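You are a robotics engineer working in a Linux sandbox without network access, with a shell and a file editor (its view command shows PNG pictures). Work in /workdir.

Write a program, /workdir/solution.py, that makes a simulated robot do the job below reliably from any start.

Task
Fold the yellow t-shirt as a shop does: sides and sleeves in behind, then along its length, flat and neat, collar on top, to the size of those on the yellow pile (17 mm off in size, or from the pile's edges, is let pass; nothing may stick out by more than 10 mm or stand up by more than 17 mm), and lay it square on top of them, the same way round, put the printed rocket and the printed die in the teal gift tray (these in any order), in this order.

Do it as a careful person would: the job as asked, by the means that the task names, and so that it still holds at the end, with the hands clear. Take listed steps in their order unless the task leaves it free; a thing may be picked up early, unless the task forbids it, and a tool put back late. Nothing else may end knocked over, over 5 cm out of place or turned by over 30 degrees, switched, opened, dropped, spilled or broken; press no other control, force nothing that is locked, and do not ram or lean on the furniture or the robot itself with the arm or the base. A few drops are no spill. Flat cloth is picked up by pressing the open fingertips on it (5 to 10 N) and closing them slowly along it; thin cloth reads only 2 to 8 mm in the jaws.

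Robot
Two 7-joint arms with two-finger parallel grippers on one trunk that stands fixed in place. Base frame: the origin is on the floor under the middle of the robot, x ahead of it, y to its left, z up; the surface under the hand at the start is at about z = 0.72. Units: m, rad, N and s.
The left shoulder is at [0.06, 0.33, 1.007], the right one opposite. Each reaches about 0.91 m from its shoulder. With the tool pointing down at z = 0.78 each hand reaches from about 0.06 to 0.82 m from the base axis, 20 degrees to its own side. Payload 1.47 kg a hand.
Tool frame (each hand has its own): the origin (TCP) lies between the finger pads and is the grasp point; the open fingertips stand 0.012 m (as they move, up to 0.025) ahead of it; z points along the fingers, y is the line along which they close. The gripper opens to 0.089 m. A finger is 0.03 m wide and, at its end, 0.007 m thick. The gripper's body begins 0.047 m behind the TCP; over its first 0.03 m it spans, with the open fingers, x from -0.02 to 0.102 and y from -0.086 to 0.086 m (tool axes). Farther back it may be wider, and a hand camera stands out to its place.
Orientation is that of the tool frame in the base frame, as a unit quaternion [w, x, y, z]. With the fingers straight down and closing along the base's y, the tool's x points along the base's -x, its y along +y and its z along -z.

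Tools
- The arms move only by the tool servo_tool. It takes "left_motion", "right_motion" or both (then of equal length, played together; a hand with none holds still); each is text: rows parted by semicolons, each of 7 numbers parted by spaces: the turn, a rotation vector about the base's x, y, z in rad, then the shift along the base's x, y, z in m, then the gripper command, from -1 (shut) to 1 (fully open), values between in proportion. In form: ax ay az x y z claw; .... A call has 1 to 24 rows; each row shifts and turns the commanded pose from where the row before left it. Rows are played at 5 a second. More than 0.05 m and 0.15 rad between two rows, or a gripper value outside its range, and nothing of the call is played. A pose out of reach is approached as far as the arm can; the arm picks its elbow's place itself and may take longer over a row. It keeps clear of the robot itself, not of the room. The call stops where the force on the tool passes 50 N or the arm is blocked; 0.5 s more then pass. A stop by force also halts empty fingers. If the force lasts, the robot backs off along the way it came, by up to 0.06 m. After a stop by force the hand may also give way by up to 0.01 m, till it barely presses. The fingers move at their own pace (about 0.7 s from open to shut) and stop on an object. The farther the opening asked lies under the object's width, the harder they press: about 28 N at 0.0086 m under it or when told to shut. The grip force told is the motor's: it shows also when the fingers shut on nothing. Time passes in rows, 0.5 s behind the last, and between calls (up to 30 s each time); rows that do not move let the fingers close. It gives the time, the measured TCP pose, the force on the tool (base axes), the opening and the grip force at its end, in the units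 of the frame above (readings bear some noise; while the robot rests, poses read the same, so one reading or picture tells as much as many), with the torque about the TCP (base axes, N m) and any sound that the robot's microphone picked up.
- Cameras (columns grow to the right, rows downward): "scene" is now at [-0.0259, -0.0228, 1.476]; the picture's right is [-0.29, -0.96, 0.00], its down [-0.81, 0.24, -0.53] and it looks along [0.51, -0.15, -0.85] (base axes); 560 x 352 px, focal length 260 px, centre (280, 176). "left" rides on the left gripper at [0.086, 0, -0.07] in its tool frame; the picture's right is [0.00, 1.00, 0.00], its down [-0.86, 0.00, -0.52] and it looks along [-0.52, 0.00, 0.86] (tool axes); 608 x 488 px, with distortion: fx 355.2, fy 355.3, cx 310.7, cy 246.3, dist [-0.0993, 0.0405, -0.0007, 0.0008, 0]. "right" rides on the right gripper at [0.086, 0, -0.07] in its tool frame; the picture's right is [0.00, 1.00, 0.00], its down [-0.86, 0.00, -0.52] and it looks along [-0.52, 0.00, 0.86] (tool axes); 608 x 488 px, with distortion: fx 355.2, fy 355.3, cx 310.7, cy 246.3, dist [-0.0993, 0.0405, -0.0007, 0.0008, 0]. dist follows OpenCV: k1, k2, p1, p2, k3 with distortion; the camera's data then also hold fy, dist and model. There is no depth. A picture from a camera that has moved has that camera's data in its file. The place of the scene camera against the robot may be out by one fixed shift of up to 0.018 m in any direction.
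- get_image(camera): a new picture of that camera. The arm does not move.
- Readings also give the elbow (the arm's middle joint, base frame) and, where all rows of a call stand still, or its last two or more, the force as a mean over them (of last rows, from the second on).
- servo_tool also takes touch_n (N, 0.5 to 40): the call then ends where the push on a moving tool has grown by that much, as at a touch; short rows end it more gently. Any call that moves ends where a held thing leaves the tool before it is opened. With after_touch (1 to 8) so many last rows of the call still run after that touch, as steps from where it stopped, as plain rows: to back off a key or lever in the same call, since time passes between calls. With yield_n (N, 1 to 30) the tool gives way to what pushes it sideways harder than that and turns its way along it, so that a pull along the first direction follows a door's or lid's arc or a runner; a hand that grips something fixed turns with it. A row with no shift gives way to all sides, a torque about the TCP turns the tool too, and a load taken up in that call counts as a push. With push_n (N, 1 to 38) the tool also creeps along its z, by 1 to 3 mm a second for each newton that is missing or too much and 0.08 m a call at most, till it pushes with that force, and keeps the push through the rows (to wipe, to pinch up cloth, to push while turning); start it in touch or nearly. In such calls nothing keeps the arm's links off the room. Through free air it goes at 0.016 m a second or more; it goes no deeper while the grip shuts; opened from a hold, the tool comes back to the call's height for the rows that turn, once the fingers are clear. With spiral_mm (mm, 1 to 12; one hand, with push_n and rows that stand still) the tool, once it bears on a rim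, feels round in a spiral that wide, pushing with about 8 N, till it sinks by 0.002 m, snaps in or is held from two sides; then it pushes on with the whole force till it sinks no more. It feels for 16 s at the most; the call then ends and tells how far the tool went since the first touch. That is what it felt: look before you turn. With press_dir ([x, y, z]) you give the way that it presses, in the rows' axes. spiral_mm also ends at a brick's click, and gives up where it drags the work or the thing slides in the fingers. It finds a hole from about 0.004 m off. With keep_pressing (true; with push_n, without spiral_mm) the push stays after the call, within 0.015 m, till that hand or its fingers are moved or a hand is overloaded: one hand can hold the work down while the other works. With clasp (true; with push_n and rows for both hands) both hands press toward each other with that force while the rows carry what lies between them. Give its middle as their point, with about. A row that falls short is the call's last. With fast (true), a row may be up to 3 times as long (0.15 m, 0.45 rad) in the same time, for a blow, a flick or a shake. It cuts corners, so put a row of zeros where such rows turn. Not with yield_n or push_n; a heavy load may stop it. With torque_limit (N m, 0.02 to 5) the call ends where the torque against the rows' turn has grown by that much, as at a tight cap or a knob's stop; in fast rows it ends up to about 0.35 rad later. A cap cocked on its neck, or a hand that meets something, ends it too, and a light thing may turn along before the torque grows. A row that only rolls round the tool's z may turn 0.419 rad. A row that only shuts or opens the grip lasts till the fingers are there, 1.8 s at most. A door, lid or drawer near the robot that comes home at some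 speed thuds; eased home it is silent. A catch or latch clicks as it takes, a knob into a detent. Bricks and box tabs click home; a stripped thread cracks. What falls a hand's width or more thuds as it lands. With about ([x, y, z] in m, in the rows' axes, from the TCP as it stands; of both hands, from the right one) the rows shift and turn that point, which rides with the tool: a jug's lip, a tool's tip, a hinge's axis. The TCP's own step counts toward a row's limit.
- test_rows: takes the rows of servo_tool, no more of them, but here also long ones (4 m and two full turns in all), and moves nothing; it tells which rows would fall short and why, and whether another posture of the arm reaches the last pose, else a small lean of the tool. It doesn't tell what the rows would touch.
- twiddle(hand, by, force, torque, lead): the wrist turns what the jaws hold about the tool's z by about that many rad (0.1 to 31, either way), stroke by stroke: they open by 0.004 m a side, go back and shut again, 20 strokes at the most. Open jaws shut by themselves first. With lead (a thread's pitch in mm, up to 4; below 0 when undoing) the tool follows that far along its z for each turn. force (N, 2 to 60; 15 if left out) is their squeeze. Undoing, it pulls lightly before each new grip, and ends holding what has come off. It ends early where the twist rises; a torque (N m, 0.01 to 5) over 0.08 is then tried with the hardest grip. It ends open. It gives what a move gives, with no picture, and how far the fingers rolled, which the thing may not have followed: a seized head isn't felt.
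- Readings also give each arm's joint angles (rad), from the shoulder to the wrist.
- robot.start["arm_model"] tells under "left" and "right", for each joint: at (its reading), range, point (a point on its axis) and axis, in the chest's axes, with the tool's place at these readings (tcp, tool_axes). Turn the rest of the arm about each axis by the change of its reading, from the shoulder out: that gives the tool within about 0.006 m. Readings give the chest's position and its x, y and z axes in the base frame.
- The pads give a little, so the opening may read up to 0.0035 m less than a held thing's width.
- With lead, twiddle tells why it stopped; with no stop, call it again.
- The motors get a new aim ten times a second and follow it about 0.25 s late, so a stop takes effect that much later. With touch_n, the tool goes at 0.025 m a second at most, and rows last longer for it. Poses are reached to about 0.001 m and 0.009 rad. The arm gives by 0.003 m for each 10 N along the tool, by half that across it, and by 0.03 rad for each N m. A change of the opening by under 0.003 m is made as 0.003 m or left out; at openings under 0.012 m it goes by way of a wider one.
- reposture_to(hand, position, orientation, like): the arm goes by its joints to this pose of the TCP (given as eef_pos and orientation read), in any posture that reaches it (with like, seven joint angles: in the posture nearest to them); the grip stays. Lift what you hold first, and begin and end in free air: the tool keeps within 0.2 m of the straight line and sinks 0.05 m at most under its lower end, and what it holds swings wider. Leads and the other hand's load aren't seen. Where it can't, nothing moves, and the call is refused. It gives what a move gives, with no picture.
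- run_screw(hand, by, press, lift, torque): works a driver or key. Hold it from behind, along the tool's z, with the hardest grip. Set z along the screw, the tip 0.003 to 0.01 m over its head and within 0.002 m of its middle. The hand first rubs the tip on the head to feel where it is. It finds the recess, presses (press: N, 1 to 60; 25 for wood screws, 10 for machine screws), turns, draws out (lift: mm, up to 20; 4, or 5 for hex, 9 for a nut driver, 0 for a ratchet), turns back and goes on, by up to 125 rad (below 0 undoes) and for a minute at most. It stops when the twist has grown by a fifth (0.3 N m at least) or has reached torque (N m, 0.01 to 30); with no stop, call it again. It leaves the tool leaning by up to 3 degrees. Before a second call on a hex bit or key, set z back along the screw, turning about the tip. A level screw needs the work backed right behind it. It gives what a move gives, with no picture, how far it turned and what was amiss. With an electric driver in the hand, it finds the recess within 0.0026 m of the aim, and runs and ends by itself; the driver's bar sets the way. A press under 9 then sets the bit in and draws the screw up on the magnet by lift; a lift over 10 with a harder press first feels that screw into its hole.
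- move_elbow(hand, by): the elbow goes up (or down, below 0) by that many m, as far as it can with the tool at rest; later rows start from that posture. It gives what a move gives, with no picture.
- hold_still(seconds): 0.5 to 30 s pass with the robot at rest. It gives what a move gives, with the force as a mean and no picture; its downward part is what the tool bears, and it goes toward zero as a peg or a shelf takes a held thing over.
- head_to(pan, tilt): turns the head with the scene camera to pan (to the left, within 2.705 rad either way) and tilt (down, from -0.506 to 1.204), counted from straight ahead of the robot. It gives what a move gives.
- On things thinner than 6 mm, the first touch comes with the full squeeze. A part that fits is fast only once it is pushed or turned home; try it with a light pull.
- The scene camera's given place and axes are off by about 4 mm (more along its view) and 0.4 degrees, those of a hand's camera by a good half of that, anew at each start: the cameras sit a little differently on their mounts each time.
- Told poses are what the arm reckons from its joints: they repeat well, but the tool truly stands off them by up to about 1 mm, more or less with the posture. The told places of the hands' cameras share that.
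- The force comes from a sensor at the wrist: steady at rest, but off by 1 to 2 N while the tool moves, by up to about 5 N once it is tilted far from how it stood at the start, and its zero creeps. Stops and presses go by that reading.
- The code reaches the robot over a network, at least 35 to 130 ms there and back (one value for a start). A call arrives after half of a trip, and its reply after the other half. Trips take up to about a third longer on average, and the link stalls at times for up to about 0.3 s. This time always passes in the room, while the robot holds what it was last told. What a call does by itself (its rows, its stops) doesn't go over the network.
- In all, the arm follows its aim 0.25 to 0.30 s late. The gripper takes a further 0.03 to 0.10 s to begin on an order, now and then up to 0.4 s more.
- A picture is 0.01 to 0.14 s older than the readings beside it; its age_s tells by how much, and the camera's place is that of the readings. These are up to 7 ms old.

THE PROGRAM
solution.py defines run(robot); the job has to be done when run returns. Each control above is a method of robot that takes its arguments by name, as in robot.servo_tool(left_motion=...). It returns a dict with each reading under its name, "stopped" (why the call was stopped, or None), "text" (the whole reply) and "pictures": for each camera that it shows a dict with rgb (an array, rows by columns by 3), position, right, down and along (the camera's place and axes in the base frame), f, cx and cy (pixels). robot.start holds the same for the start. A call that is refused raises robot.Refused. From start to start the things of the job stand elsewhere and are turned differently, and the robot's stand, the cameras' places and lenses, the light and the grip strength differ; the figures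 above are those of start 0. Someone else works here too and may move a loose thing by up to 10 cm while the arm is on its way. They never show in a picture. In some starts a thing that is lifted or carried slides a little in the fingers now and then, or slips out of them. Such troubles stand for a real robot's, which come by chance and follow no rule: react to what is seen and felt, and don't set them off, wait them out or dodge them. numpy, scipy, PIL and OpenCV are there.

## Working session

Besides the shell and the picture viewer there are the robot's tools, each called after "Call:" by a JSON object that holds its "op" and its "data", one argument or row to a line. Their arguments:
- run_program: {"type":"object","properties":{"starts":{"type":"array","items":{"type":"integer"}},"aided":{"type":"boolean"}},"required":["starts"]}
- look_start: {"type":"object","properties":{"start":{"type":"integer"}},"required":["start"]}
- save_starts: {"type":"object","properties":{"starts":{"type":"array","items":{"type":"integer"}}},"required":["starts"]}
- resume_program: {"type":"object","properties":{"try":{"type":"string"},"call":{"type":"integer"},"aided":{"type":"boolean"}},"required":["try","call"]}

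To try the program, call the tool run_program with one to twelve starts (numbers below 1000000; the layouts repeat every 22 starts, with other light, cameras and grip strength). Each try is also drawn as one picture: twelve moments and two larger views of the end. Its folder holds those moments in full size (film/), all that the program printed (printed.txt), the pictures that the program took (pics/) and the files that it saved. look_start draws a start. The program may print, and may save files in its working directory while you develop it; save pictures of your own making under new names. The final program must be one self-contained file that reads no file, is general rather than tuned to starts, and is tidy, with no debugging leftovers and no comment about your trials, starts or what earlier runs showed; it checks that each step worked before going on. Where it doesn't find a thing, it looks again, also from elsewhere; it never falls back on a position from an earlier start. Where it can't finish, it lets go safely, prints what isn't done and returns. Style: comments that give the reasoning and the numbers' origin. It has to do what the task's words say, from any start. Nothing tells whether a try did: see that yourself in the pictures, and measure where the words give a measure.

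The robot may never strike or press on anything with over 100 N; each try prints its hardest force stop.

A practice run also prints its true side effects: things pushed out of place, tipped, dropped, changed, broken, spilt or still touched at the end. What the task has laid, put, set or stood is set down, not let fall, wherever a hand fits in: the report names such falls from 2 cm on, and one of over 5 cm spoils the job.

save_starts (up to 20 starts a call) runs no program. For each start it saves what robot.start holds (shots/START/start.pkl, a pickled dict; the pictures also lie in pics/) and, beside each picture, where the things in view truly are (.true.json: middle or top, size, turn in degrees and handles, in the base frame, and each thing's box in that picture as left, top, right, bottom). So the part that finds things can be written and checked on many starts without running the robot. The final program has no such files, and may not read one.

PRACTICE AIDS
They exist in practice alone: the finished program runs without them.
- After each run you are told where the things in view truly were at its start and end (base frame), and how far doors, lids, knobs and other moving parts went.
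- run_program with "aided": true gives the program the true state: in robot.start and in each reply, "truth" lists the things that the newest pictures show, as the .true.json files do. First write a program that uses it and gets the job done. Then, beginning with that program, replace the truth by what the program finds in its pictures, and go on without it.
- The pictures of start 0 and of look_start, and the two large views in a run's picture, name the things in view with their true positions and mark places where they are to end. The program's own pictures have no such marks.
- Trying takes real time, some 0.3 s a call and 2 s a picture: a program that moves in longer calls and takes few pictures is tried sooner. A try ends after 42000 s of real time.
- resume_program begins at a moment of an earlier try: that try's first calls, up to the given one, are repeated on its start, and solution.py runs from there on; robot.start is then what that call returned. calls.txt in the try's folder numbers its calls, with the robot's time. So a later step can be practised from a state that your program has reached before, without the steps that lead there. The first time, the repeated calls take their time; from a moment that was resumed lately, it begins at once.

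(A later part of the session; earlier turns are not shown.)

```bash
cd /workdir && for s in 8 4 54; do echo "=== $s"; grep -n "fill_tray\|THINGS\|MISSED\|Trouble\|LAYOUT" runs/017_start$s/log.txt | cut -c1-200 | head -70; ls runs/017_start$s | grep fill_tray | grep png | tr '\n' ' '; done
```

```text
=== 8
14:LAYOUT mirror 1.0 centre [ 0.526 -0.196] 1.5000000000000002 0.001955180627009891 True {'rocket': array([0.319, 0.184]), 'die': array([0.457, 0.082]), 'pile': array([ 0.526, -0.616])}
392:302.2 10174 fill_tray.find.look.look.travel n=6
395:PIC p27_fill_tray-find ('yellow t', [0.52, -0.607, 0.774], None, 0.793) ('folded y', [0.519, -0.619, 0.751], -112.0, None) ('folded y', [0.523, -0.62, 0.73], -113.0, None)
396:304.0 10180 fill_tray.find.look.look.travel n=5
399:PIC p28_fill_tray-find ('yellow t', [0.52, -0.607, 0.774], None, 0.793) ('folded y', [0.519, -0.619, 0.751], -112.0, None) ('folded y', [0.523, -0.62, 0.73], -113.0, None)
400:306.2 10187 fill_tray.find.look.look.travel n=6
403:PIC p29_fill_tray-find ('yellow t', [0.52, -0.607, 0.774], None, 0.793) ('folded y', [0.519, -0.619, 0.751], -112.0, None) ('folded y', [0.523, -0.62, 0.73], -113.0, None)
404:308.2 10193 fill_tray.find.look.look.travel n=6
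407:PIC p30_fill_tray-find ('yellow t', [0.52, -0.607, 0.774], None, 0.793) ('folded y', [0.519, -0.619, 0.751], -112.0, None) ('folded y', [0.523, -0.62, 0.73], -113.0, None)
408:THINGS {'rocket': array([0.32 , 0.181]), 'die': array([0.46 , 0.082]), 'tray': array([0.575, 0.21 ])}
409:310.2 10198 fill_tray.put_in_tray.travel n=6
411:311.2 10200 fill_tray.put_in_tray n=2
413:PIC p31_fill_tray-put_in_tray ('yellow t', [0.52, -0.607, 0.774], None, 0.793) ('folded y', [0.519, -0.619, 0.751], -112.0, None) ('folded y', [0.523, -0.62, 0.73], -113.0, None)
414:314.6 10209 fill_tray.put_in_tray n=4
416:315.6 10211 fill_tray.put_in_tray n=1
418:317.5 10219 fill_tray.put_in_tray n=4
420:318.6 10224 fill_tray.put_in_tray n=2
422:320.4 10232 fill_tray.put_in_tray n=12
425:322.2 10240 fill_tray.put_in_tray n=6
427:323.6 10245 fill_tray.put_in_tray n=1
429:MISSED the rocket is not in the fingers
430:324.4 10248 fill_tray.find.look.look.travel.rise n=1
432:327.8 10262 fill_tray.find.look.look.travel n=14
435:PIC p32_fill_tray-find ('yellow t', [0.52, -0.607, 0.774], None, 0.793) ('folded y', [0.519, -0.619, 0.751], -112.0, None) ('folded y', [0.523, -0.62, 0.73], -113.0, None)
436:329.4 10271 fill_tray.find.look.look.travel n=4
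439:PIC p33_fill_tray-find ('yellow t', [0.52, -0.607, 0.774], None, 0.793) ('folded y', [0.519, -0.619, 0.751], -112.0, None) ('folded y', [0.523, -0.62, 0.73], -113.0, None)
440:331.5 10282 fill_tray.find.look.look.travel n=6
443:PIC p34_fill_tray-find ('yellow t', [0.52, -0.607, 0.774], None, 0.793) ('folded y', [0.519, -0.619, 0.751], -112.0, None) ('folded y', [0.523, -0.62, 0.73], -113.0, None)
444:333.5 10293 fill_tray.find.look.look.travel n=6
447:PIC p35_fill_tray-find ('yellow t', [0.52, -0.607, 0.774], None, 0.793) ('folded y', [0.519, -0.619, 0.751], -112.0, None) ('folded y', [0.523, -0.62, 0.73], -113.0, None)
448:335.3 10303 fill_tray.find.look.look.travel n=4
451:PIC p36_fill_tray-find ('yellow t', [0.52, -0.607, 0.774], None, 0.793) ('folded y', [0.519, -0.619, 0.751], -112.0, None) ('folded y', [0.523, -0.62, 0.73], -113.0, None)
452:THINGS {'rocket': array([0.457, 0.177]), 'die': array([0.46 , 0.083]), 'tray': array([0.575, 0.209])}
453:337.7 10317 fill_tray.put_in_tray.travel n=8
455:338.5 10321 fill_tray.put_in_tray n=1
457:PIC p37_fill_tray-put_in_tray ('yellow t', [0.52, -0.607, 0.774], None, 0.793) ('folded y', [0.519, -0.619, 0.751], -112.0, None) ('folded y', [0.523, -0.62, 0.73], -113.0, None)
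458:342.5 10341 fill_tray.put_in_tray n=4
460:343.8 10347 fill_tray.put_in_tray n=1
462:345.4 10358 fill_tray.put_in_tray n=4
464:346.6 10366 fill_tray.put_in_tray n=2
466:350.2 10390 fill_tray.put_in_tray n=15
468:351.0 10393 fill_tray.put_in_tray n=1
470:352.3 10400 fill_tray.put_in_tray n=6
473:354.1 10408 fill_tray.put_in_tray n=4
475:355.3 10413 fill_tray.put_in_tray n=3
477:356.1 10416 fill_tray.find.look.look.travel.rise n=1
479:359.6 10429 fill_tray.find.look.look.travel n=14
482:PIC p38_fill_tray-find ('yellow t', [0.52, -0.607, 0.774], None, 0.793) ('folded y', [0.519, -0.619, 0.751], -112.0, None) ('folded y', [0.523, -0.62, 0.73], -113.0, None)
483:361.7 10437 fill_tray.find.look.look.travel n=6
486:PIC p39_fill_tray-find ('yellow t', [0.52, -0.607, 0.774], None, 0.793) ('folded y', [0.519, -0.619, 0.751], -112.0, None) ('folded y', [0.523, -0.62, 0.73], -113.0, None)
487:362.9 10443 fill_tray.find.look.look.travel n=2
490:PIC p40_fill_tray-find ('yellow t', [0.52, -0.607, 0.774], None, 0.793) ('folded y', [0.519, -0.619, 0.751], -112.0, None) ('folded y', [0.523, -0.62, 0.73], -113.0, None)
491:THINGS {'rocket': array([0.579, 0.228]), 'die': array([0.46 , 0.083]), 'tray': array([0.575, 0.21 ])}
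492:364.9 10452 fill_tray.put_in_tray.travel n=6
494:365.8 10455 fill_tray.put_in_tray n=1
496:PIC p41_fill_tray-put_in_tray ('yellow t', [0.52, -0.607, 0.774], None, 0.793) ('folded y', [0.519, -0.619, 0.751], -112.0, None) ('folded y', [0.523, -0.62, 0.73], -113.0, None)
497:369.6 10471 fill_tray.put_in_tray n=4
499:370.9 10475 fill_tray.put_in_tray n=1
501:372.7 10484 fill_tray.put_in_tray n=4
503:373.7 10490 fill_tray.put_in_tray n=2
505:375.9 10504 fill_tray.put_in_tray n=8
507:376.8 10509 fill_tray.put_in_tray n=1
509:378.7 10519 fill_tray.put_in_tray n=6
512:380.6 10529 fill_tray.put_in_tray n=4
514:382.8 10539 fill_tray.put_in_tray n=4
516:384.4 10545 fill_tray.find.look.look.travel.rise n=1
518:387.5 10560 fill_tray.find.look.look.travel n=12
521:PIC p42_fill_tray-find ('yellow t', [0.52, -0.607, 0.774], None, 0.793) ('folded y', [0.519, -0.619, 0.751], -112.0, None) ('folded y', [0.523, -0.62, 0.73], -113.0, None)
522:389.5 10571 fill_tray.find.look.look.travel n=6
525:PIC p43_fill_tray-find ('yellow t', [0.52, -0.607, 0.774], None, 0.793) ('folded y', [0.519, -0.619, 0.751], -112.0, None) ('folded y', [0.523, -0.62, 0.73], -113.0, None)
p27_fill_tray-find.png p28_fill_tray-find.png p29_fill_tray-find.png p30_fill_tray-find.png p31_fill_tray-put_in_tray.png p32_fill_tray-find.png p33_fill_tray-find.png p34_fill_tray-find.png p35_fill_tray-find.png p36_fill_tray-find.png p37_fill_tray-put_in_tray.png p38_fill_tray-find.png p39_fill_tray-find.png p40_fill_tray-find.png p41_fill_tray-put_in_tray.png p42_fill_tray-find.png p43_fill_tray-find.png p44_fill_tray-find.png p45_fill_tray-find.png p46_fill_tray-find.png p47_fill_tray-find.png p48_fill_tray-find.png p49_fill_tray-find.png p50_fill_tray-find.png p51_fill_tray-find.png p52_fill_tray-find.png p53_fill_tray-find.png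 === 4
14:LAYOUT mirror -1.0 centre [ 0.612 -0.275] -3.5000000000000004 0.0009981719649591468 False {'rocket': array([0.644, 0.047]), 'die': array([ 0.669, -0.046]), 'tray': array([0.532, 0.116]), 'pile': ar
383:335.9 8806 fill_tray.find.look.look.travel n=10
386:PIC p30_fill_tray-find ('yellow t', [0.612, 0.705, 0.773], None, 0.795)
387:337.6 8813 fill_tray.find.look.look.travel n=4
390:PIC p31_fill_tray-find ('yellow t', [0.612, 0.705, 0.773], None, 0.795)
391:339.4 8821 fill_tray.find.look.look.travel n=4
394:PIC p32_fill_tray-find ('yellow t', [0.612, 0.705, 0.773], None, 0.795)
395:THINGS {'rocket': array([0.643, 0.042]), 'die': array([ 0.669, -0.044]), 'tray': array([0.53, 0.12])}
396:341.6 8829 fill_tray.put_in_tray.travel n=5
398:343.2 8835 fill_tray.put_in_tray n=1
400:PIC p33_fill_tray-put_in_tray ('yellow t', [0.612, 0.705, 0.773], None, 0.795)
401:347.5 8851 fill_tray.put_in_tray n=4
403:348.6 8855 fill_tray.put_in_tray n=1
405:350.5 8863 fill_tray.put_in_tray n=4
407:351.6 8870 fill_tray.put_in_tray n=2
409:354.2 8884 fill_tray.put_in_tray n=10
411:355.3 8890 fill_tray.put_in_tray n=1
413:357.3 8901 fill_tray.put_in_tray n=6
416:359.2 8909 fill_tray.put_in_tray n=4
418:360.7 8915 fill_tray.put_in_tray n=3
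420:362.4 8920 fill_tray.find.look.look.travel.rise n=1
422:365.8 8932 fill_tray.find.look.look.travel n=10
425:PIC p34_fill_tray-find ('yellow t', [0.612, 0.705, 0.773], None, 0.795)
426:368.0 8942 fill_tray.find.look.look.travel n=6
429:PIC p35_fill_tray-find ('yellow t', [0.612, 0.705, 0.773], None, 0.795)
430:370.1 8951 fill_tray.find.look.look.travel n=6
433:PIC p36_fill_tray-find ('yellow t', [0.612, 0.705, 0.773], None, 0.795)
434:372.1 8959 fill_tray.find.look.look.travel n=4
437:PIC p37_fill_tray-find ('yellow t', [0.612, 0.705, 0.773], None, 0.795)
438:374.2 8968 fill_tray.find.look.look.travel n=6
441:PIC p38_fill_tray-find ('yellow t', [0.612, 0.705, 0.773], None, 0.795)
442:376.5 8978 fill_tray.find.look.look.travel n=6
445:PIC p39_fill_tray-find ('yellow t', [0.612, 0.705, 0.773], None, 0.795)
446:378.7 8985 fill_tray.find.look.look.travel n=6
449:PIC p40_fill_tray-find ('yellow t', [0.612, 0.705, 0.773], None, 0.795)
450:381.2 8994 fill_tray.find.look.look.travel n=8
453:PIC p41_fill_tray-find ('yellow t', [0.612, 0.705, 0.773], None, 0.795)
454:383.7 9004 fill_tray.find.look.look.travel n=8
457:PIC p42_fill_tray-find ('yellow t', [0.612, 0.705, 0.773], None, 0.795)
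458:386.3 9013 fill_tray.find.look.look.travel n=8
461:PIC p43_fill_tray-find ('yellow t', [0.612, 0.705, 0.773], None, 0.795)
462:390.4 9028 fill_tray.find.look.look.travel n=12
465:PIC p44_fill_tray-find ('yellow t', [0.612, 0.705, 0.773], None, 0.795)
466:393.5 9038 fill_tray.find.look.look.travel n=6
469:PIC p45_fill_tray-find ('yellow t', [0.612, 0.705, 0.773], None, 0.795)
472:    fill_tray(rig, layout)
474:  File "solution.py", line 1288, in fill_tray
478:    raise Trouble(f'the {name} was not found')
479:<run_path>.Trouble: the rocket was not found
p30_fill_tray-find.png p31_fill_tray-find.png p32_fill_tray-find.png p33_fill_tray-put_in_tray.png p34_fill_tray-find.png p35_fill_tray-find.png p36_fill_tray-find.png p37_fill_tray-find.png p38_fill_tray-find.png p39_fill_tray-find.png p40_fill_tray-find.png p41_fill_tray-find.png p42_fill_tray-find.png p43_fill_tray-find.png p44_fill_tray-find.png p45_fill_tray-find.png === 54
14:LAYOUT mirror -1.0 centre [ 0.597 -0.292] -2.2500000000000004 0.0012265935812365444 False {'rocket': array([0.741, 0.147]), 'die': array([ 0.714, -0.031]), 'pile': array([ 0.483, -0.721])}
382:304.4 8371 fill_tray.find.look.look.travel n=10
385:PIC p30_fill_tray-find ('yellow t', [0.476, 0.719, 0.772], None, 0.792)
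386:306.8 8379 fill_tray.find.look.look.travel n=4
389:PIC p31_fill_tray-find ('yellow t', [0.476, 0.719, 0.772], None, 0.792)
390:310.5 8393 fill_tray.find.look.look.travel n=10
393:PIC p32_fill_tray-find ('yellow t', [0.476, 0.719, 0.772], None, 0.792)
394:313.3 8405 fill_tray.find.look.look.travel n=6
397:PIC p33_fill_tray-find ('yellow t', [0.476, 0.719, 0.772], None, 0.792)
398:315.2 8414 fill_tray.find.look.look.travel n=6
401:PIC p34_fill_tray-find ('yellow t', [0.476, 0.719, 0.772], None, 0.792)
402:THINGS {'rocket': array([0.762, 0.166]), 'die': array([ 0.719, -0.031]), 'tray': array([0.68 , 0.118])}
403:318.6 8427 fill_tray.put_in_tray.travel n=12
405:320.2 8431 fill_tray.put_in_tray n=1
407:PIC p35_fill_tray-put_in_tray ('yellow t', [0.476, 0.719, 0.772], None, 0.792)
408:323.7 8444 fill_tray.put_in_tray n=3
411:MISSED the fingers met something on their way down to the rocket
412:324.9 8448 fill_tray.find.look.look.travel.rise n=3
414:329.2 8462 fill_tray.find.look.look.travel n=14
417:PIC p36_fill_tray-find ('yellow t', [0.476, 0.719, 0.772], None, 0.792)
418:331.2 8470 fill_tray.find.look.look.travel n=6
421:PIC p37_fill_tray-find ('yellow t', [0.476, 0.719, 0.772], None, 0.792)
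422:332.7 8477 fill_tray.find.look.look.travel n=4
425:PIC p38_fill_tray-find ('yellow t', [0.476, 0.719, 0.772], None, 0.792)
426:THINGS {'rocket': array([0.764, 0.166]), 'die': array([ 0.718, -0.03 ]), 'tray': array([0.68 , 0.116])}
427:335.9 8489 fill_tray.put_in_tray.travel n=12
429:336.9 8492 fill_tray.put_in_tray n=2
431:PIC p39_fill_tray-put_in_tray ('yellow t', [0.476, 0.719, 0.772], None, 0.792)
432:340.4 8506 fill_tray.put_in_tray n=3
435:MISSED the fingers met something on their way down to the rocket
436:341.7 8510 fill_tray.find.look.look.travel.rise n=3
438:345.3 8523 fill_tray.find.look.look.travel n=14
441:PIC p40_fill_tray-find ('yellow t', [0.476, 0.719, 0.772], None, 0.792)
442:348.2 8534 fill_tray.find.look.look.travel n=6
445:PIC p41_fill_tray-find ('yellow t', [0.476, 0.719, 0.772], None, 0.792)
446:350.6 8543 fill_tray.find.look.look.travel n=4
449:PIC p42_fill_tray-find ('yellow t', [0.476, 0.719, 0.772], None, 0.792)
450:THINGS {'rocket': array([0.764, 0.167]), 'die': array([ 0.719, -0.03 ]), 'tray': array([0.681, 0.118])}
451:354.3 8555 fill_tray.put_in_tray.travel n=12
453:355.3 8557 fill_tray.put_in_tray n=2
455:PIC p43_fill_tray-put_in_tray ('yellow t', [0.476, 0.719, 0.772], None, 0.792)
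456:358.8 8570 fill_tray.put_in_tray n=3
459:MISSED the fingers met something on their way down to the rocket
460:360.7 8576 fill_tray.find.look.look.travel.rise n=3
462:364.9 8590 fill_tray.find.look.look.travel n=14
465:PIC p44_fill_tray-find ('yellow t', [0.476, 0.719, 0.772], None, 0.792)
466:366.9 8598 fill_tray.find.look.look.travel n=6
469:PIC p45_fill_tray-find ('yellow t', [0.476, 0.719, 0.772], None, 0.792)
470:368.6 8606 fill_tray.find.look.look.travel n=4
473:PIC p46_fill_tray-find ('yellow t', [0.476, 0.719, 0.772], None, 0.792)
474:THINGS {'rocket': array([0.764, 0.165]), 'die': array([ 0.718, -0.03 ]), 'tray': array([0.681, 0.117])}
475:372.4 8621 fill_tray.put_in_tray.travel n=12
477:373.3 8624 fill_tray.put_in_tray n=1
479:PIC p47_fill_tray-put_in_tray ('yellow t', [0.476, 0.719, 0.772], None, 0.792)
480:MISSED the rocket was moved
481:375.1 8631 fill_tray.find.look.look.travel.rise n=1
483:379.3 8646 fill_tray.find.look.look.travel n=14
486:PIC p48_fill_tray-find ('yellow t', [0.476, 0.719, 0.772], None, 0.792)
487:382.0 8656 fill_tray.find.look.look.travel n=6
490:PIC p49_fill_tray-find ('yellow t', [0.476, 0.719, 0.772], None, 0.792)
491:383.6 8662 fill_tray.find.look.look.travel n=4
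494:PIC p50_fill_tray-find ('yellow t', [0.476, 0.719, 0.772], None, 0.792)
495:THINGS {'rocket': array([0.764, 0.167]), 'die': array([ 0.719, -0.03 ]), 'tray': array([0.681, 0.116])}
496:387.6 8677 fill_tray.put_in_tray.travel n=12
498:388.5 8680 fill_tray.put_in_tray n=1
500:PIC p51_fill_tray-put_in_tray ('yellow t', [0.476, 0.719, 0.772], None, 0.792)
501:391.9 8693 fill_tray.put_in_tray n=3
504:MISSED the fingers met something on their way down to the rocket
505:393.9 8700 fill_tray.find.look.look.travel.rise n=3
507:398.1 8714 fill_tray.find.look.look.travel n=14
p30_fill_tray-find.png p31_fill_tray-find.png p32_fill_tray-find.png p33_fill_tray-find.png p34_fill_tray-find.png p35_fill_tray-put_in_tray.png p36_fill_tray-find.png p37_fill_tray-find.png p38_fill_tray-find.png p39_fill_tray-put_in_tray.png p40_fill_tray-find.png p41_fill_tray-find.png p42_fill_tray-find.png p43_fill_tray-put_in_tray.png p44_fill_tray-find.png p45_fill_tray-find.png p46_fill_tray-find.png p47_fill_tray-put_in_tray.png p48_fill_tray-find.png p49_fill_tray-find.png p50_fill_tray-find.png p51_fill_tray-put_in_tray.png p52_fill_tray-find.png p53_fill_tray-find.png p54_fill_tray-find.png p55_fill_tray-put_in_tray.png p56_fill_tray-find.png p57_fill_tray-find.png p58_fill_tray-find.png p59_fill_tray-put_in_tray.png p60_fill_tray-find.png p61_fill_tray-find.png p62_fill_tray-find.png p63_fill_tray-put_in_tray.png 
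```

```bash
cd /workdir && cat tmp/cat.py tmp/ov.py tmp/fing.py tmp/hm.py tmp/plan_test.py
```

```text
import sys,cv2,numpy as np
# usage: cat.py out cols scale files...
out=sys.argv[1];cols=int(sys.argv[2]);sc=float(sys.argv[3])
ims=[]
for f in sys.argv[4:]:
    im=cv2.imread(f); im=cv2.resize(im,None,fx=sc,fy=sc,interpolation=cv2.INTER_AREA if sc<1 else cv2.INTER_CUBIC)
    cv2.putText(im,f.split('/')[-1][:-4],(3,14),0,0.5,(0,0,255),1); ims.append(im)
H=max(i.shape[0] for i in ims);W=max(i.shape[1] for i in ims)
ims=[np.pad(i,((0,H-i.shape[0]),(0,W-i.shape[1]),(0,0))) for i in ims]
while len(ims)%cols: ims.append(np.zeros((H,W,3),np.uint8))
cv2.imwrite(out,np.vstack([np.hstack(ims[i:i+cols]) for i in range(0,len(ims),cols)]))
"""ov.py out run start[,start..] key[,key..] size : metric crops centred on the truth shirt centre (or camera), rows = starts"""
import sys,glob,json,cv2,numpy as np,os
exec(open('/workdir/src/a_rig.py').read()+open('/workdir/src/b_vision.py').read())
out,run,starts,keys=sys.argv[1:5]; half=float(sys.argv[5]) if len(sys.argv)>5 else 0.17; px=int(sys.argv[6]) if len(sys.argv)>6 else 340
cols=int(sys.argv[7]) if len(sys.argv)>7 else len(keys.split(','))
tiles=[]
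for s in starts.split(','):
    for key in keys.split(','):
        k,_,i=key.partition(':'); fs=sorted(f for f in glob.glob(f'/workdir/runs/{run}_start{s}/p*.json') if k in f)
        try: f=fs[int(i or 0)]
        except IndexError: tiles.append(np.zeros((px,px,3),np.uint8)); continue
        d=json.load(open(f)); m=vec(1,d['mirror'],1)
        shot={a:(np.array(v)*m if a in('position','right','down','along') else v) for a,v in d.items()}
        img=cv2.imread(f[:-5]+'.png'); t=[t for t in d['truth'] or [] if t['name']=='yellow t-shirt']
        c=(np.array(t[0]['centre'])*m) if t else np.array([*shot['position'][:2],0.75])
        if 'see_pile' in f and c[2]<0.745: c=np.array([*shot['position'][:2],0.755])
        u=np.linspace(half,-half,px); g=np.stack([c[0]+u[:,None]+0*u[None],c[1]+u[None]+0*u[:,None]],-1)
        im=cv2.remap(img,to_pixels(shot,g,c[2]-0.72),None,cv2.INTER_LINEAR)
        im=np.clip(im*(150/max(np.percentile(im,70),1)),0,255).astype(np.uint8)
        cv2.putText(im,f"{s} {os.path.basename(f)[:3]} {k} z{t[0]['top_z'] if t else ''}",(3,13),0,0.45,(0,0,255),1)
        tiles.append(im)
while len(tiles)%cols: tiles.append(np.zeros((px,px,3),np.uint8))
cv2.imwrite(out,np.vstack([np.hstack(tiles[i:i+cols]) for i in range(0,len(tiles),cols)]))
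"""fing.py out run starts pickey step : last picture `pickey` before the step's pinches, with the fingers drawn"""
import glob,cv2,numpy as np,json,re,sys
exec(open('/workdir/src/a_rig.py').read()+open('/workdir/src/b_vision.py').read())
out,run,starts,key,step=sys.argv[1:6]; tiles=[]
for s in starts.split(','):
    f=[f for f in sorted(glob.glob(f'/workdir/runs/{run}_start{s}/p*.png')) if key in f][0]
    d=json.load(open(f[:-4]+'.json')); m=vec(1,d['mirror'],1)
    shot={a:(np.array(v)*m if a in('position','right','down','along') else v) for a,v in d.items()}
    L=open(f'/workdir/runs/{run}_start{s}/log.txt').read().split('\n'); ps=[]
    for k,l in enumerate(L):
        if re.search(step+r'.pinch n=3',l):
            for j in (1,2):
                mm=re.match(r'\s+[io] \[(.*?)\].* o=([\d.]+)',L[k+j])
                if not mm: break
                ps.append((np.array(mm.group(1).split(),float),float(mm.group(2))))
    c=np.array([t for t in d['truth'] if t['name']=='yellow t-shirt'][0]['centre'][:2])*m[:2]; c=(c+np.mean([p[0][:2] for p in ps],0))/2; half=.125; px=400
    u=np.linspace(half,-half,px); g=np.stack([c[0]+u[:,None]+0*u[None],c[1]+u[None]+0*u[:,None]],-1)
    im=cv2.remap(cv2.imread(f),to_pixels(shot,g,0.009),None,cv2.INTER_LINEAR)
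    im=np.clip(im*(150/max(np.percentile(im,70),1)),0,255).astype(np.uint8)
    for p,o in ps:
        a=unit(p[3]); b=left_of(a)
        for sg in (1,-1):
            pts=np.array([p[:2]+a*.015*i+b*sg*(o/2+j*.007) for i,j in((1,0),(1,1),(-1,1),(-1,0))])
            pp=np.stack([(c[1]+half-pts[:,1]),(c[0]+half-pts[:,0])],1)/(2*half)*px
            cv2.polylines(im,[pp.astype(np.int32)],True,(0,0,255),1)
    cv2.putText(im,str(s),(5,20),0,.7,(0,0,255),2); tiles.append(im)
while len(tiles)%3: tiles.append(np.zeros_like(tiles[0]))
cv2.imwrite(out,np.vstack([np.hstack(tiles[i:i+3]) for i in range(0,len(tiles),3)]))
"""hm.py out run start[,start] key : plane-sweep height maps from the pictures whose name holds key"""
import sys,glob,json,cv2,numpy as np,os
exec(open('/workdir/src/a_rig.py').read()+open('/workdir/src/b_vision.py').read())
def load(f):
    d=json.load(open(f)); m=vec(1,d['mirror'],1)
    shot={a:(np.array(v)*m if a in('position','right','down','along') else v) for a,v in d.items()}
    shot['rgb']=cv2.imread(f[:-5]+'.png')[:,:,::-1].copy(); return shot
def sweep(shots,c,way,half=0.15,cell=0.001,hs=np.arange(0.0,0.105,0.0015)):
    u=np.arange(half,-half,-cell); g=c+u[:,None,None]*way+u[None,:,None]*left_of(way)
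    imgs=[]
    for s in shots:
        l=np.log(s['rgb'].astype(np.float32).sum(2)+20); imgs.append(cv2.GaussianBlur(l,(0,0),0.7)-cv2.GaussianBlur(l,(0,0),5))
    cost=[]
    for h in hs:
        w=[cv2.remap(i,to_pixels(s,g,h),None,cv2.INTER_LINEAR) for i,s in zip(imgs,shots)]
        tot=0;B=lambda a:cv2.GaussianBlur(a,(0,0),4)
        for i in range(len(w)):
            for j in range(i):
                tot=tot+B(w[i]*w[j])/np.sqrt(B(w[i]**2)*B(w[j]**2)+1e-9)
        cost.append(tot/(len(w)*(len(w)-1)/2))
    cost=np.array(cost); cost=np.array([cv2.GaussianBlur(x,(0,0),2) for x in cost]); H=hs[cost.argmax(0)]
    return g,H,cost.max(0)
if __name__=='__main__':
    out,run,starts,key=sys.argv[1:5]; tiles=[]
    for s in starts.split(','):
        fs=sorted(f for f in glob.glob(f'/workdir/runs/{run}_start{s}/p*.json') if key in f)
        if len(sys.argv)>5: fs=eval('fs['+sys.argv[5]+']')
        if len(fs)<2: continue
        shots=[load(f) for f in fs]; m=shots[0]['mirror']
        T=shots[0]['truth']; t=[t for t in T if t['name']=='yellow t-shirt'][0]; p=[t for t in T if t['name'].startswith('folded')]
        p=max(p,key=lambda t:t['centre'][2]); c=np.array(p['centre'][:2])*(1,m); way=unit(np.radians(p['yaw']+90))*(1,m)
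        g,H,q=sweep(shots,c,way)
        px=np.zeros(g.shape,np.float32)
        for h in np.unique(H): px[H==h]=to_pixels(shots[0],g,h)[H==h]
        im=cv2.remap(shots[0]['rgb'][:,:,::-1],to_pixels(shots[0],g,0.06),None,cv2.INTER_LINEAR); im=np.clip(im*(150/max(np.percentile(im,70),1)),0,255).astype(np.uint8)
        col=cv2.applyColorMap(np.clip((H-0.042)/0.05*255,0,255).astype(np.uint8),cv2.COLORMAP_JET); col[q<0.35]=0
        for a in (im,col): cv2.rectangle(a,(150-94,150-114),(150+94,150+114),(255,255,255),1)
        cv2.putText(im,f"{s} top {t['top_z']-.762:.3f}",(3,13),0,0.45,(0,0,255),1)
        for y in range(45,270,30):
            for x in range(70,240,32):
                if q[y,x]>.35: cv2.putText(col,'%d'%round(1000*(H[y,x]-0.042)),(x-8,y+4),0,0.36,(0,0,0),1)
        tiles+= [im,col]
    while len(tiles)%4: tiles.append(np.zeros_like(tiles[0]))
    cv2.imwrite(out,np.vstack([np.hstack(tiles[i:i+4]) for i in range(0,len(tiles),4)]))
"""offline: plan op1 place, swing, station, pushes for stored survey pictures; draws a map"""
import sys,glob,json,cv2,numpy as np,time,pickle,os
exec(''.join(open('/workdir/src/'+f).read() for f in ('a_rig.py','b_vision.py','c_steps.py')))
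np.set_printoptions(precision=3,suppress=True,linewidth=170)
def say(*a): print('   ',*a)
def load(f):
    j=json.load(open(f)); m=vec(1,j['mirror'],1); s={a:(np.array(v) if a in('position','right','down','along') else v) for a,v in j.items()}
    s['rgb']=cv2.imread(f[:-5]+'.png')[:,:,::-1]; return s
seen={}
for d in sorted(glob.glob('/workdir/runs/0[01][0-9]_*')):
    if len(glob.glob(d+'/p0[1-4]*.json'))==4 and int(d.split('/')[-1][:3])>=9 and int(d.split('/')[-1][:3]) not in (15,16): seen[int(d.split('start')[-1])%22]=d
tiles=[]
for lay,d in sorted(seen.items()):
    if len(sys.argv)>1 and str(lay) not in sys.argv[1].split(','): continue
    shots=[load(f) for f in sorted(glob.glob(d+'/p0[1-4]*.json'))]
    L=Layout.__new__(Layout); L.take_from(shots); m=1
    if L.pile.mean(0)[1]>0:
        m=-1
        for s in shots: s.update({n:s[n]*(1,-1,1) for n in ('position','right','down','along')})
        L.take_from(shots)
    shirt=L.shirt; t0=time.time()
    line = shirt.middle + 0.1; near, far = span(shirt.outline, shirt.axis, line); across = line - shirt.outline @ shirt.inward
    shape = np.stack([shirt.outline @ shirt.axis - (near + far) / 2, np.where(across > 0, across, -0.07)], 1)
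    middle, along, crowding = plan_place(shape, L.obstacles(), L.edge, not shirt.collar_far)
    t=[t for s in shots for t in s['truth'] or [] if 'folded' in t['name']]
    if t:
        t=max(t,key=lambda t:t['centre'][2]); c=unit(np.radians(t['yaw']+90))*(1,m); home=Pile(vec(*t['centre'][:2])*(1,m),c*np.sign(c[0])*(1 if shirt.collar_far else -1),0.218,0.179)
    else:
        b=box_of(L.pile,unit(0 if shirt.collar_far else PI)); home=Pile(b[0],b[1],0.218,0.179)
    print(lay,'F' if shirt.collar_far else 'N','place',middle,round(np.degrees(azimuth(along))),'crowd',round(crowding,3),'home',home.middle,round(np.degrees(azimuth(home.collar))))
    box=(middle - along * 0.105 + left_of(along) * 0.09,-along,0.222,0.186)
    path,station=plan_swing(box,home,L.obstacles(),L.edge)
    hitch,h=path[-1]; pk=rectangle(hitch-unit(h)*0.091,unit(h),0.222,0.186)
    things=[o for n,o in L.obstacles().items() if n!='pile']; bounds=vec(L.edge+0.07,min(home.middle[1],-0.6)-0.01)
    st=Pile(station.middle,station.collar,0.218,0.179)
    p1=plan_pushes(home,st,np.concatenate([pk,*things]),bounds)[1]; p2=plan_pushes(st,home,np.concatenate(things),bounds)[1]
    e=hitch-unit(h)*(0.202-0.035)+left_of(unit(h))*.075; g=edge_grip(INNER,e-unit(h)*.035,unit(h),.036,0,tilt=(.1,.1)); print('    INNER pinch lean',round(float(g.pose[4:6]@left_of(unit(h))),2),'lay leans',[round(norm(within_reach(INNER,pose(m-0.075*unit(a),hh,0,l+sp*unit(a)),unit(a))[4:6]-l),2) for m,hh,a,l,sp in laying(st,.225)])
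    print('    leans',[[round(float(q[4:6]@unit(p.heading)),2) for q in (p.pose(0,0.022),p.pose(1))] for p in p1+p2],[int(p.camera_behind) for p in p1+p2],'t',round(time.time()-t0,1))
    im=np.full((260,400,3),255,np.uint8)
    def px(p): p=np.atleast_2d(p); return np.stack([(0.3-p[:,1])/0.003,(0.95-p[:,0])/0.003],1).astype(np.int32)
    def poly(p,c): cv2.polylines(im,[px(p)],True,c,1)
    for o in things: poly(o,(0,0,255))
    poly(rectangle(*box),(200,200,200))
    for hh,a in path[:-1:2]: poly(rectangle(hh-unit(a)*0.091,unit(a),0.222,0.186),(230,230,200))
    poly(pk,(0,160,255)); poly(rectangle(home.middle,home.collar,.218,.179),(0,0,0)); poly(rectangle(st.middle,st.collar,.218,.179),(0,150,0))
    for ps,c in ((p1,(255,0,0)),(p2,(255,0,255))):
        for p in ps: cv2.arrowedLine(im,tuple(px(p.pose(0,0.022)[:2])[0].tolist()),tuple(px(p.pose(1)[:2])[0].tolist()),c,1)
    poly(np.array([[L.edge,0.3],[L.edge,-0.9]]),(100,100,100)); cv2.putText(im,str(lay),(3,15),0,0.5,(0,0,0)); tiles.append(im)
while len(tiles)%4: tiles.append(np.zeros_like(tiles[0]))
cv2.imwrite('/workdir/tmp/a.png',np.vstack([np.hstack(tiles[i:i+4]) for i in range(0,len(tiles),4)]))
```

```bash
cd /workdir && python3 tmp/cat.py tmp/a.png 3 0.75 runs/017_start8/p4[2-5]*.png runs/017_start4/p3[5-7]*.png runs/017_start54/p3[2-5]*.png runs/017_start54/p0[3]*.png
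```

```text
(no output)
```

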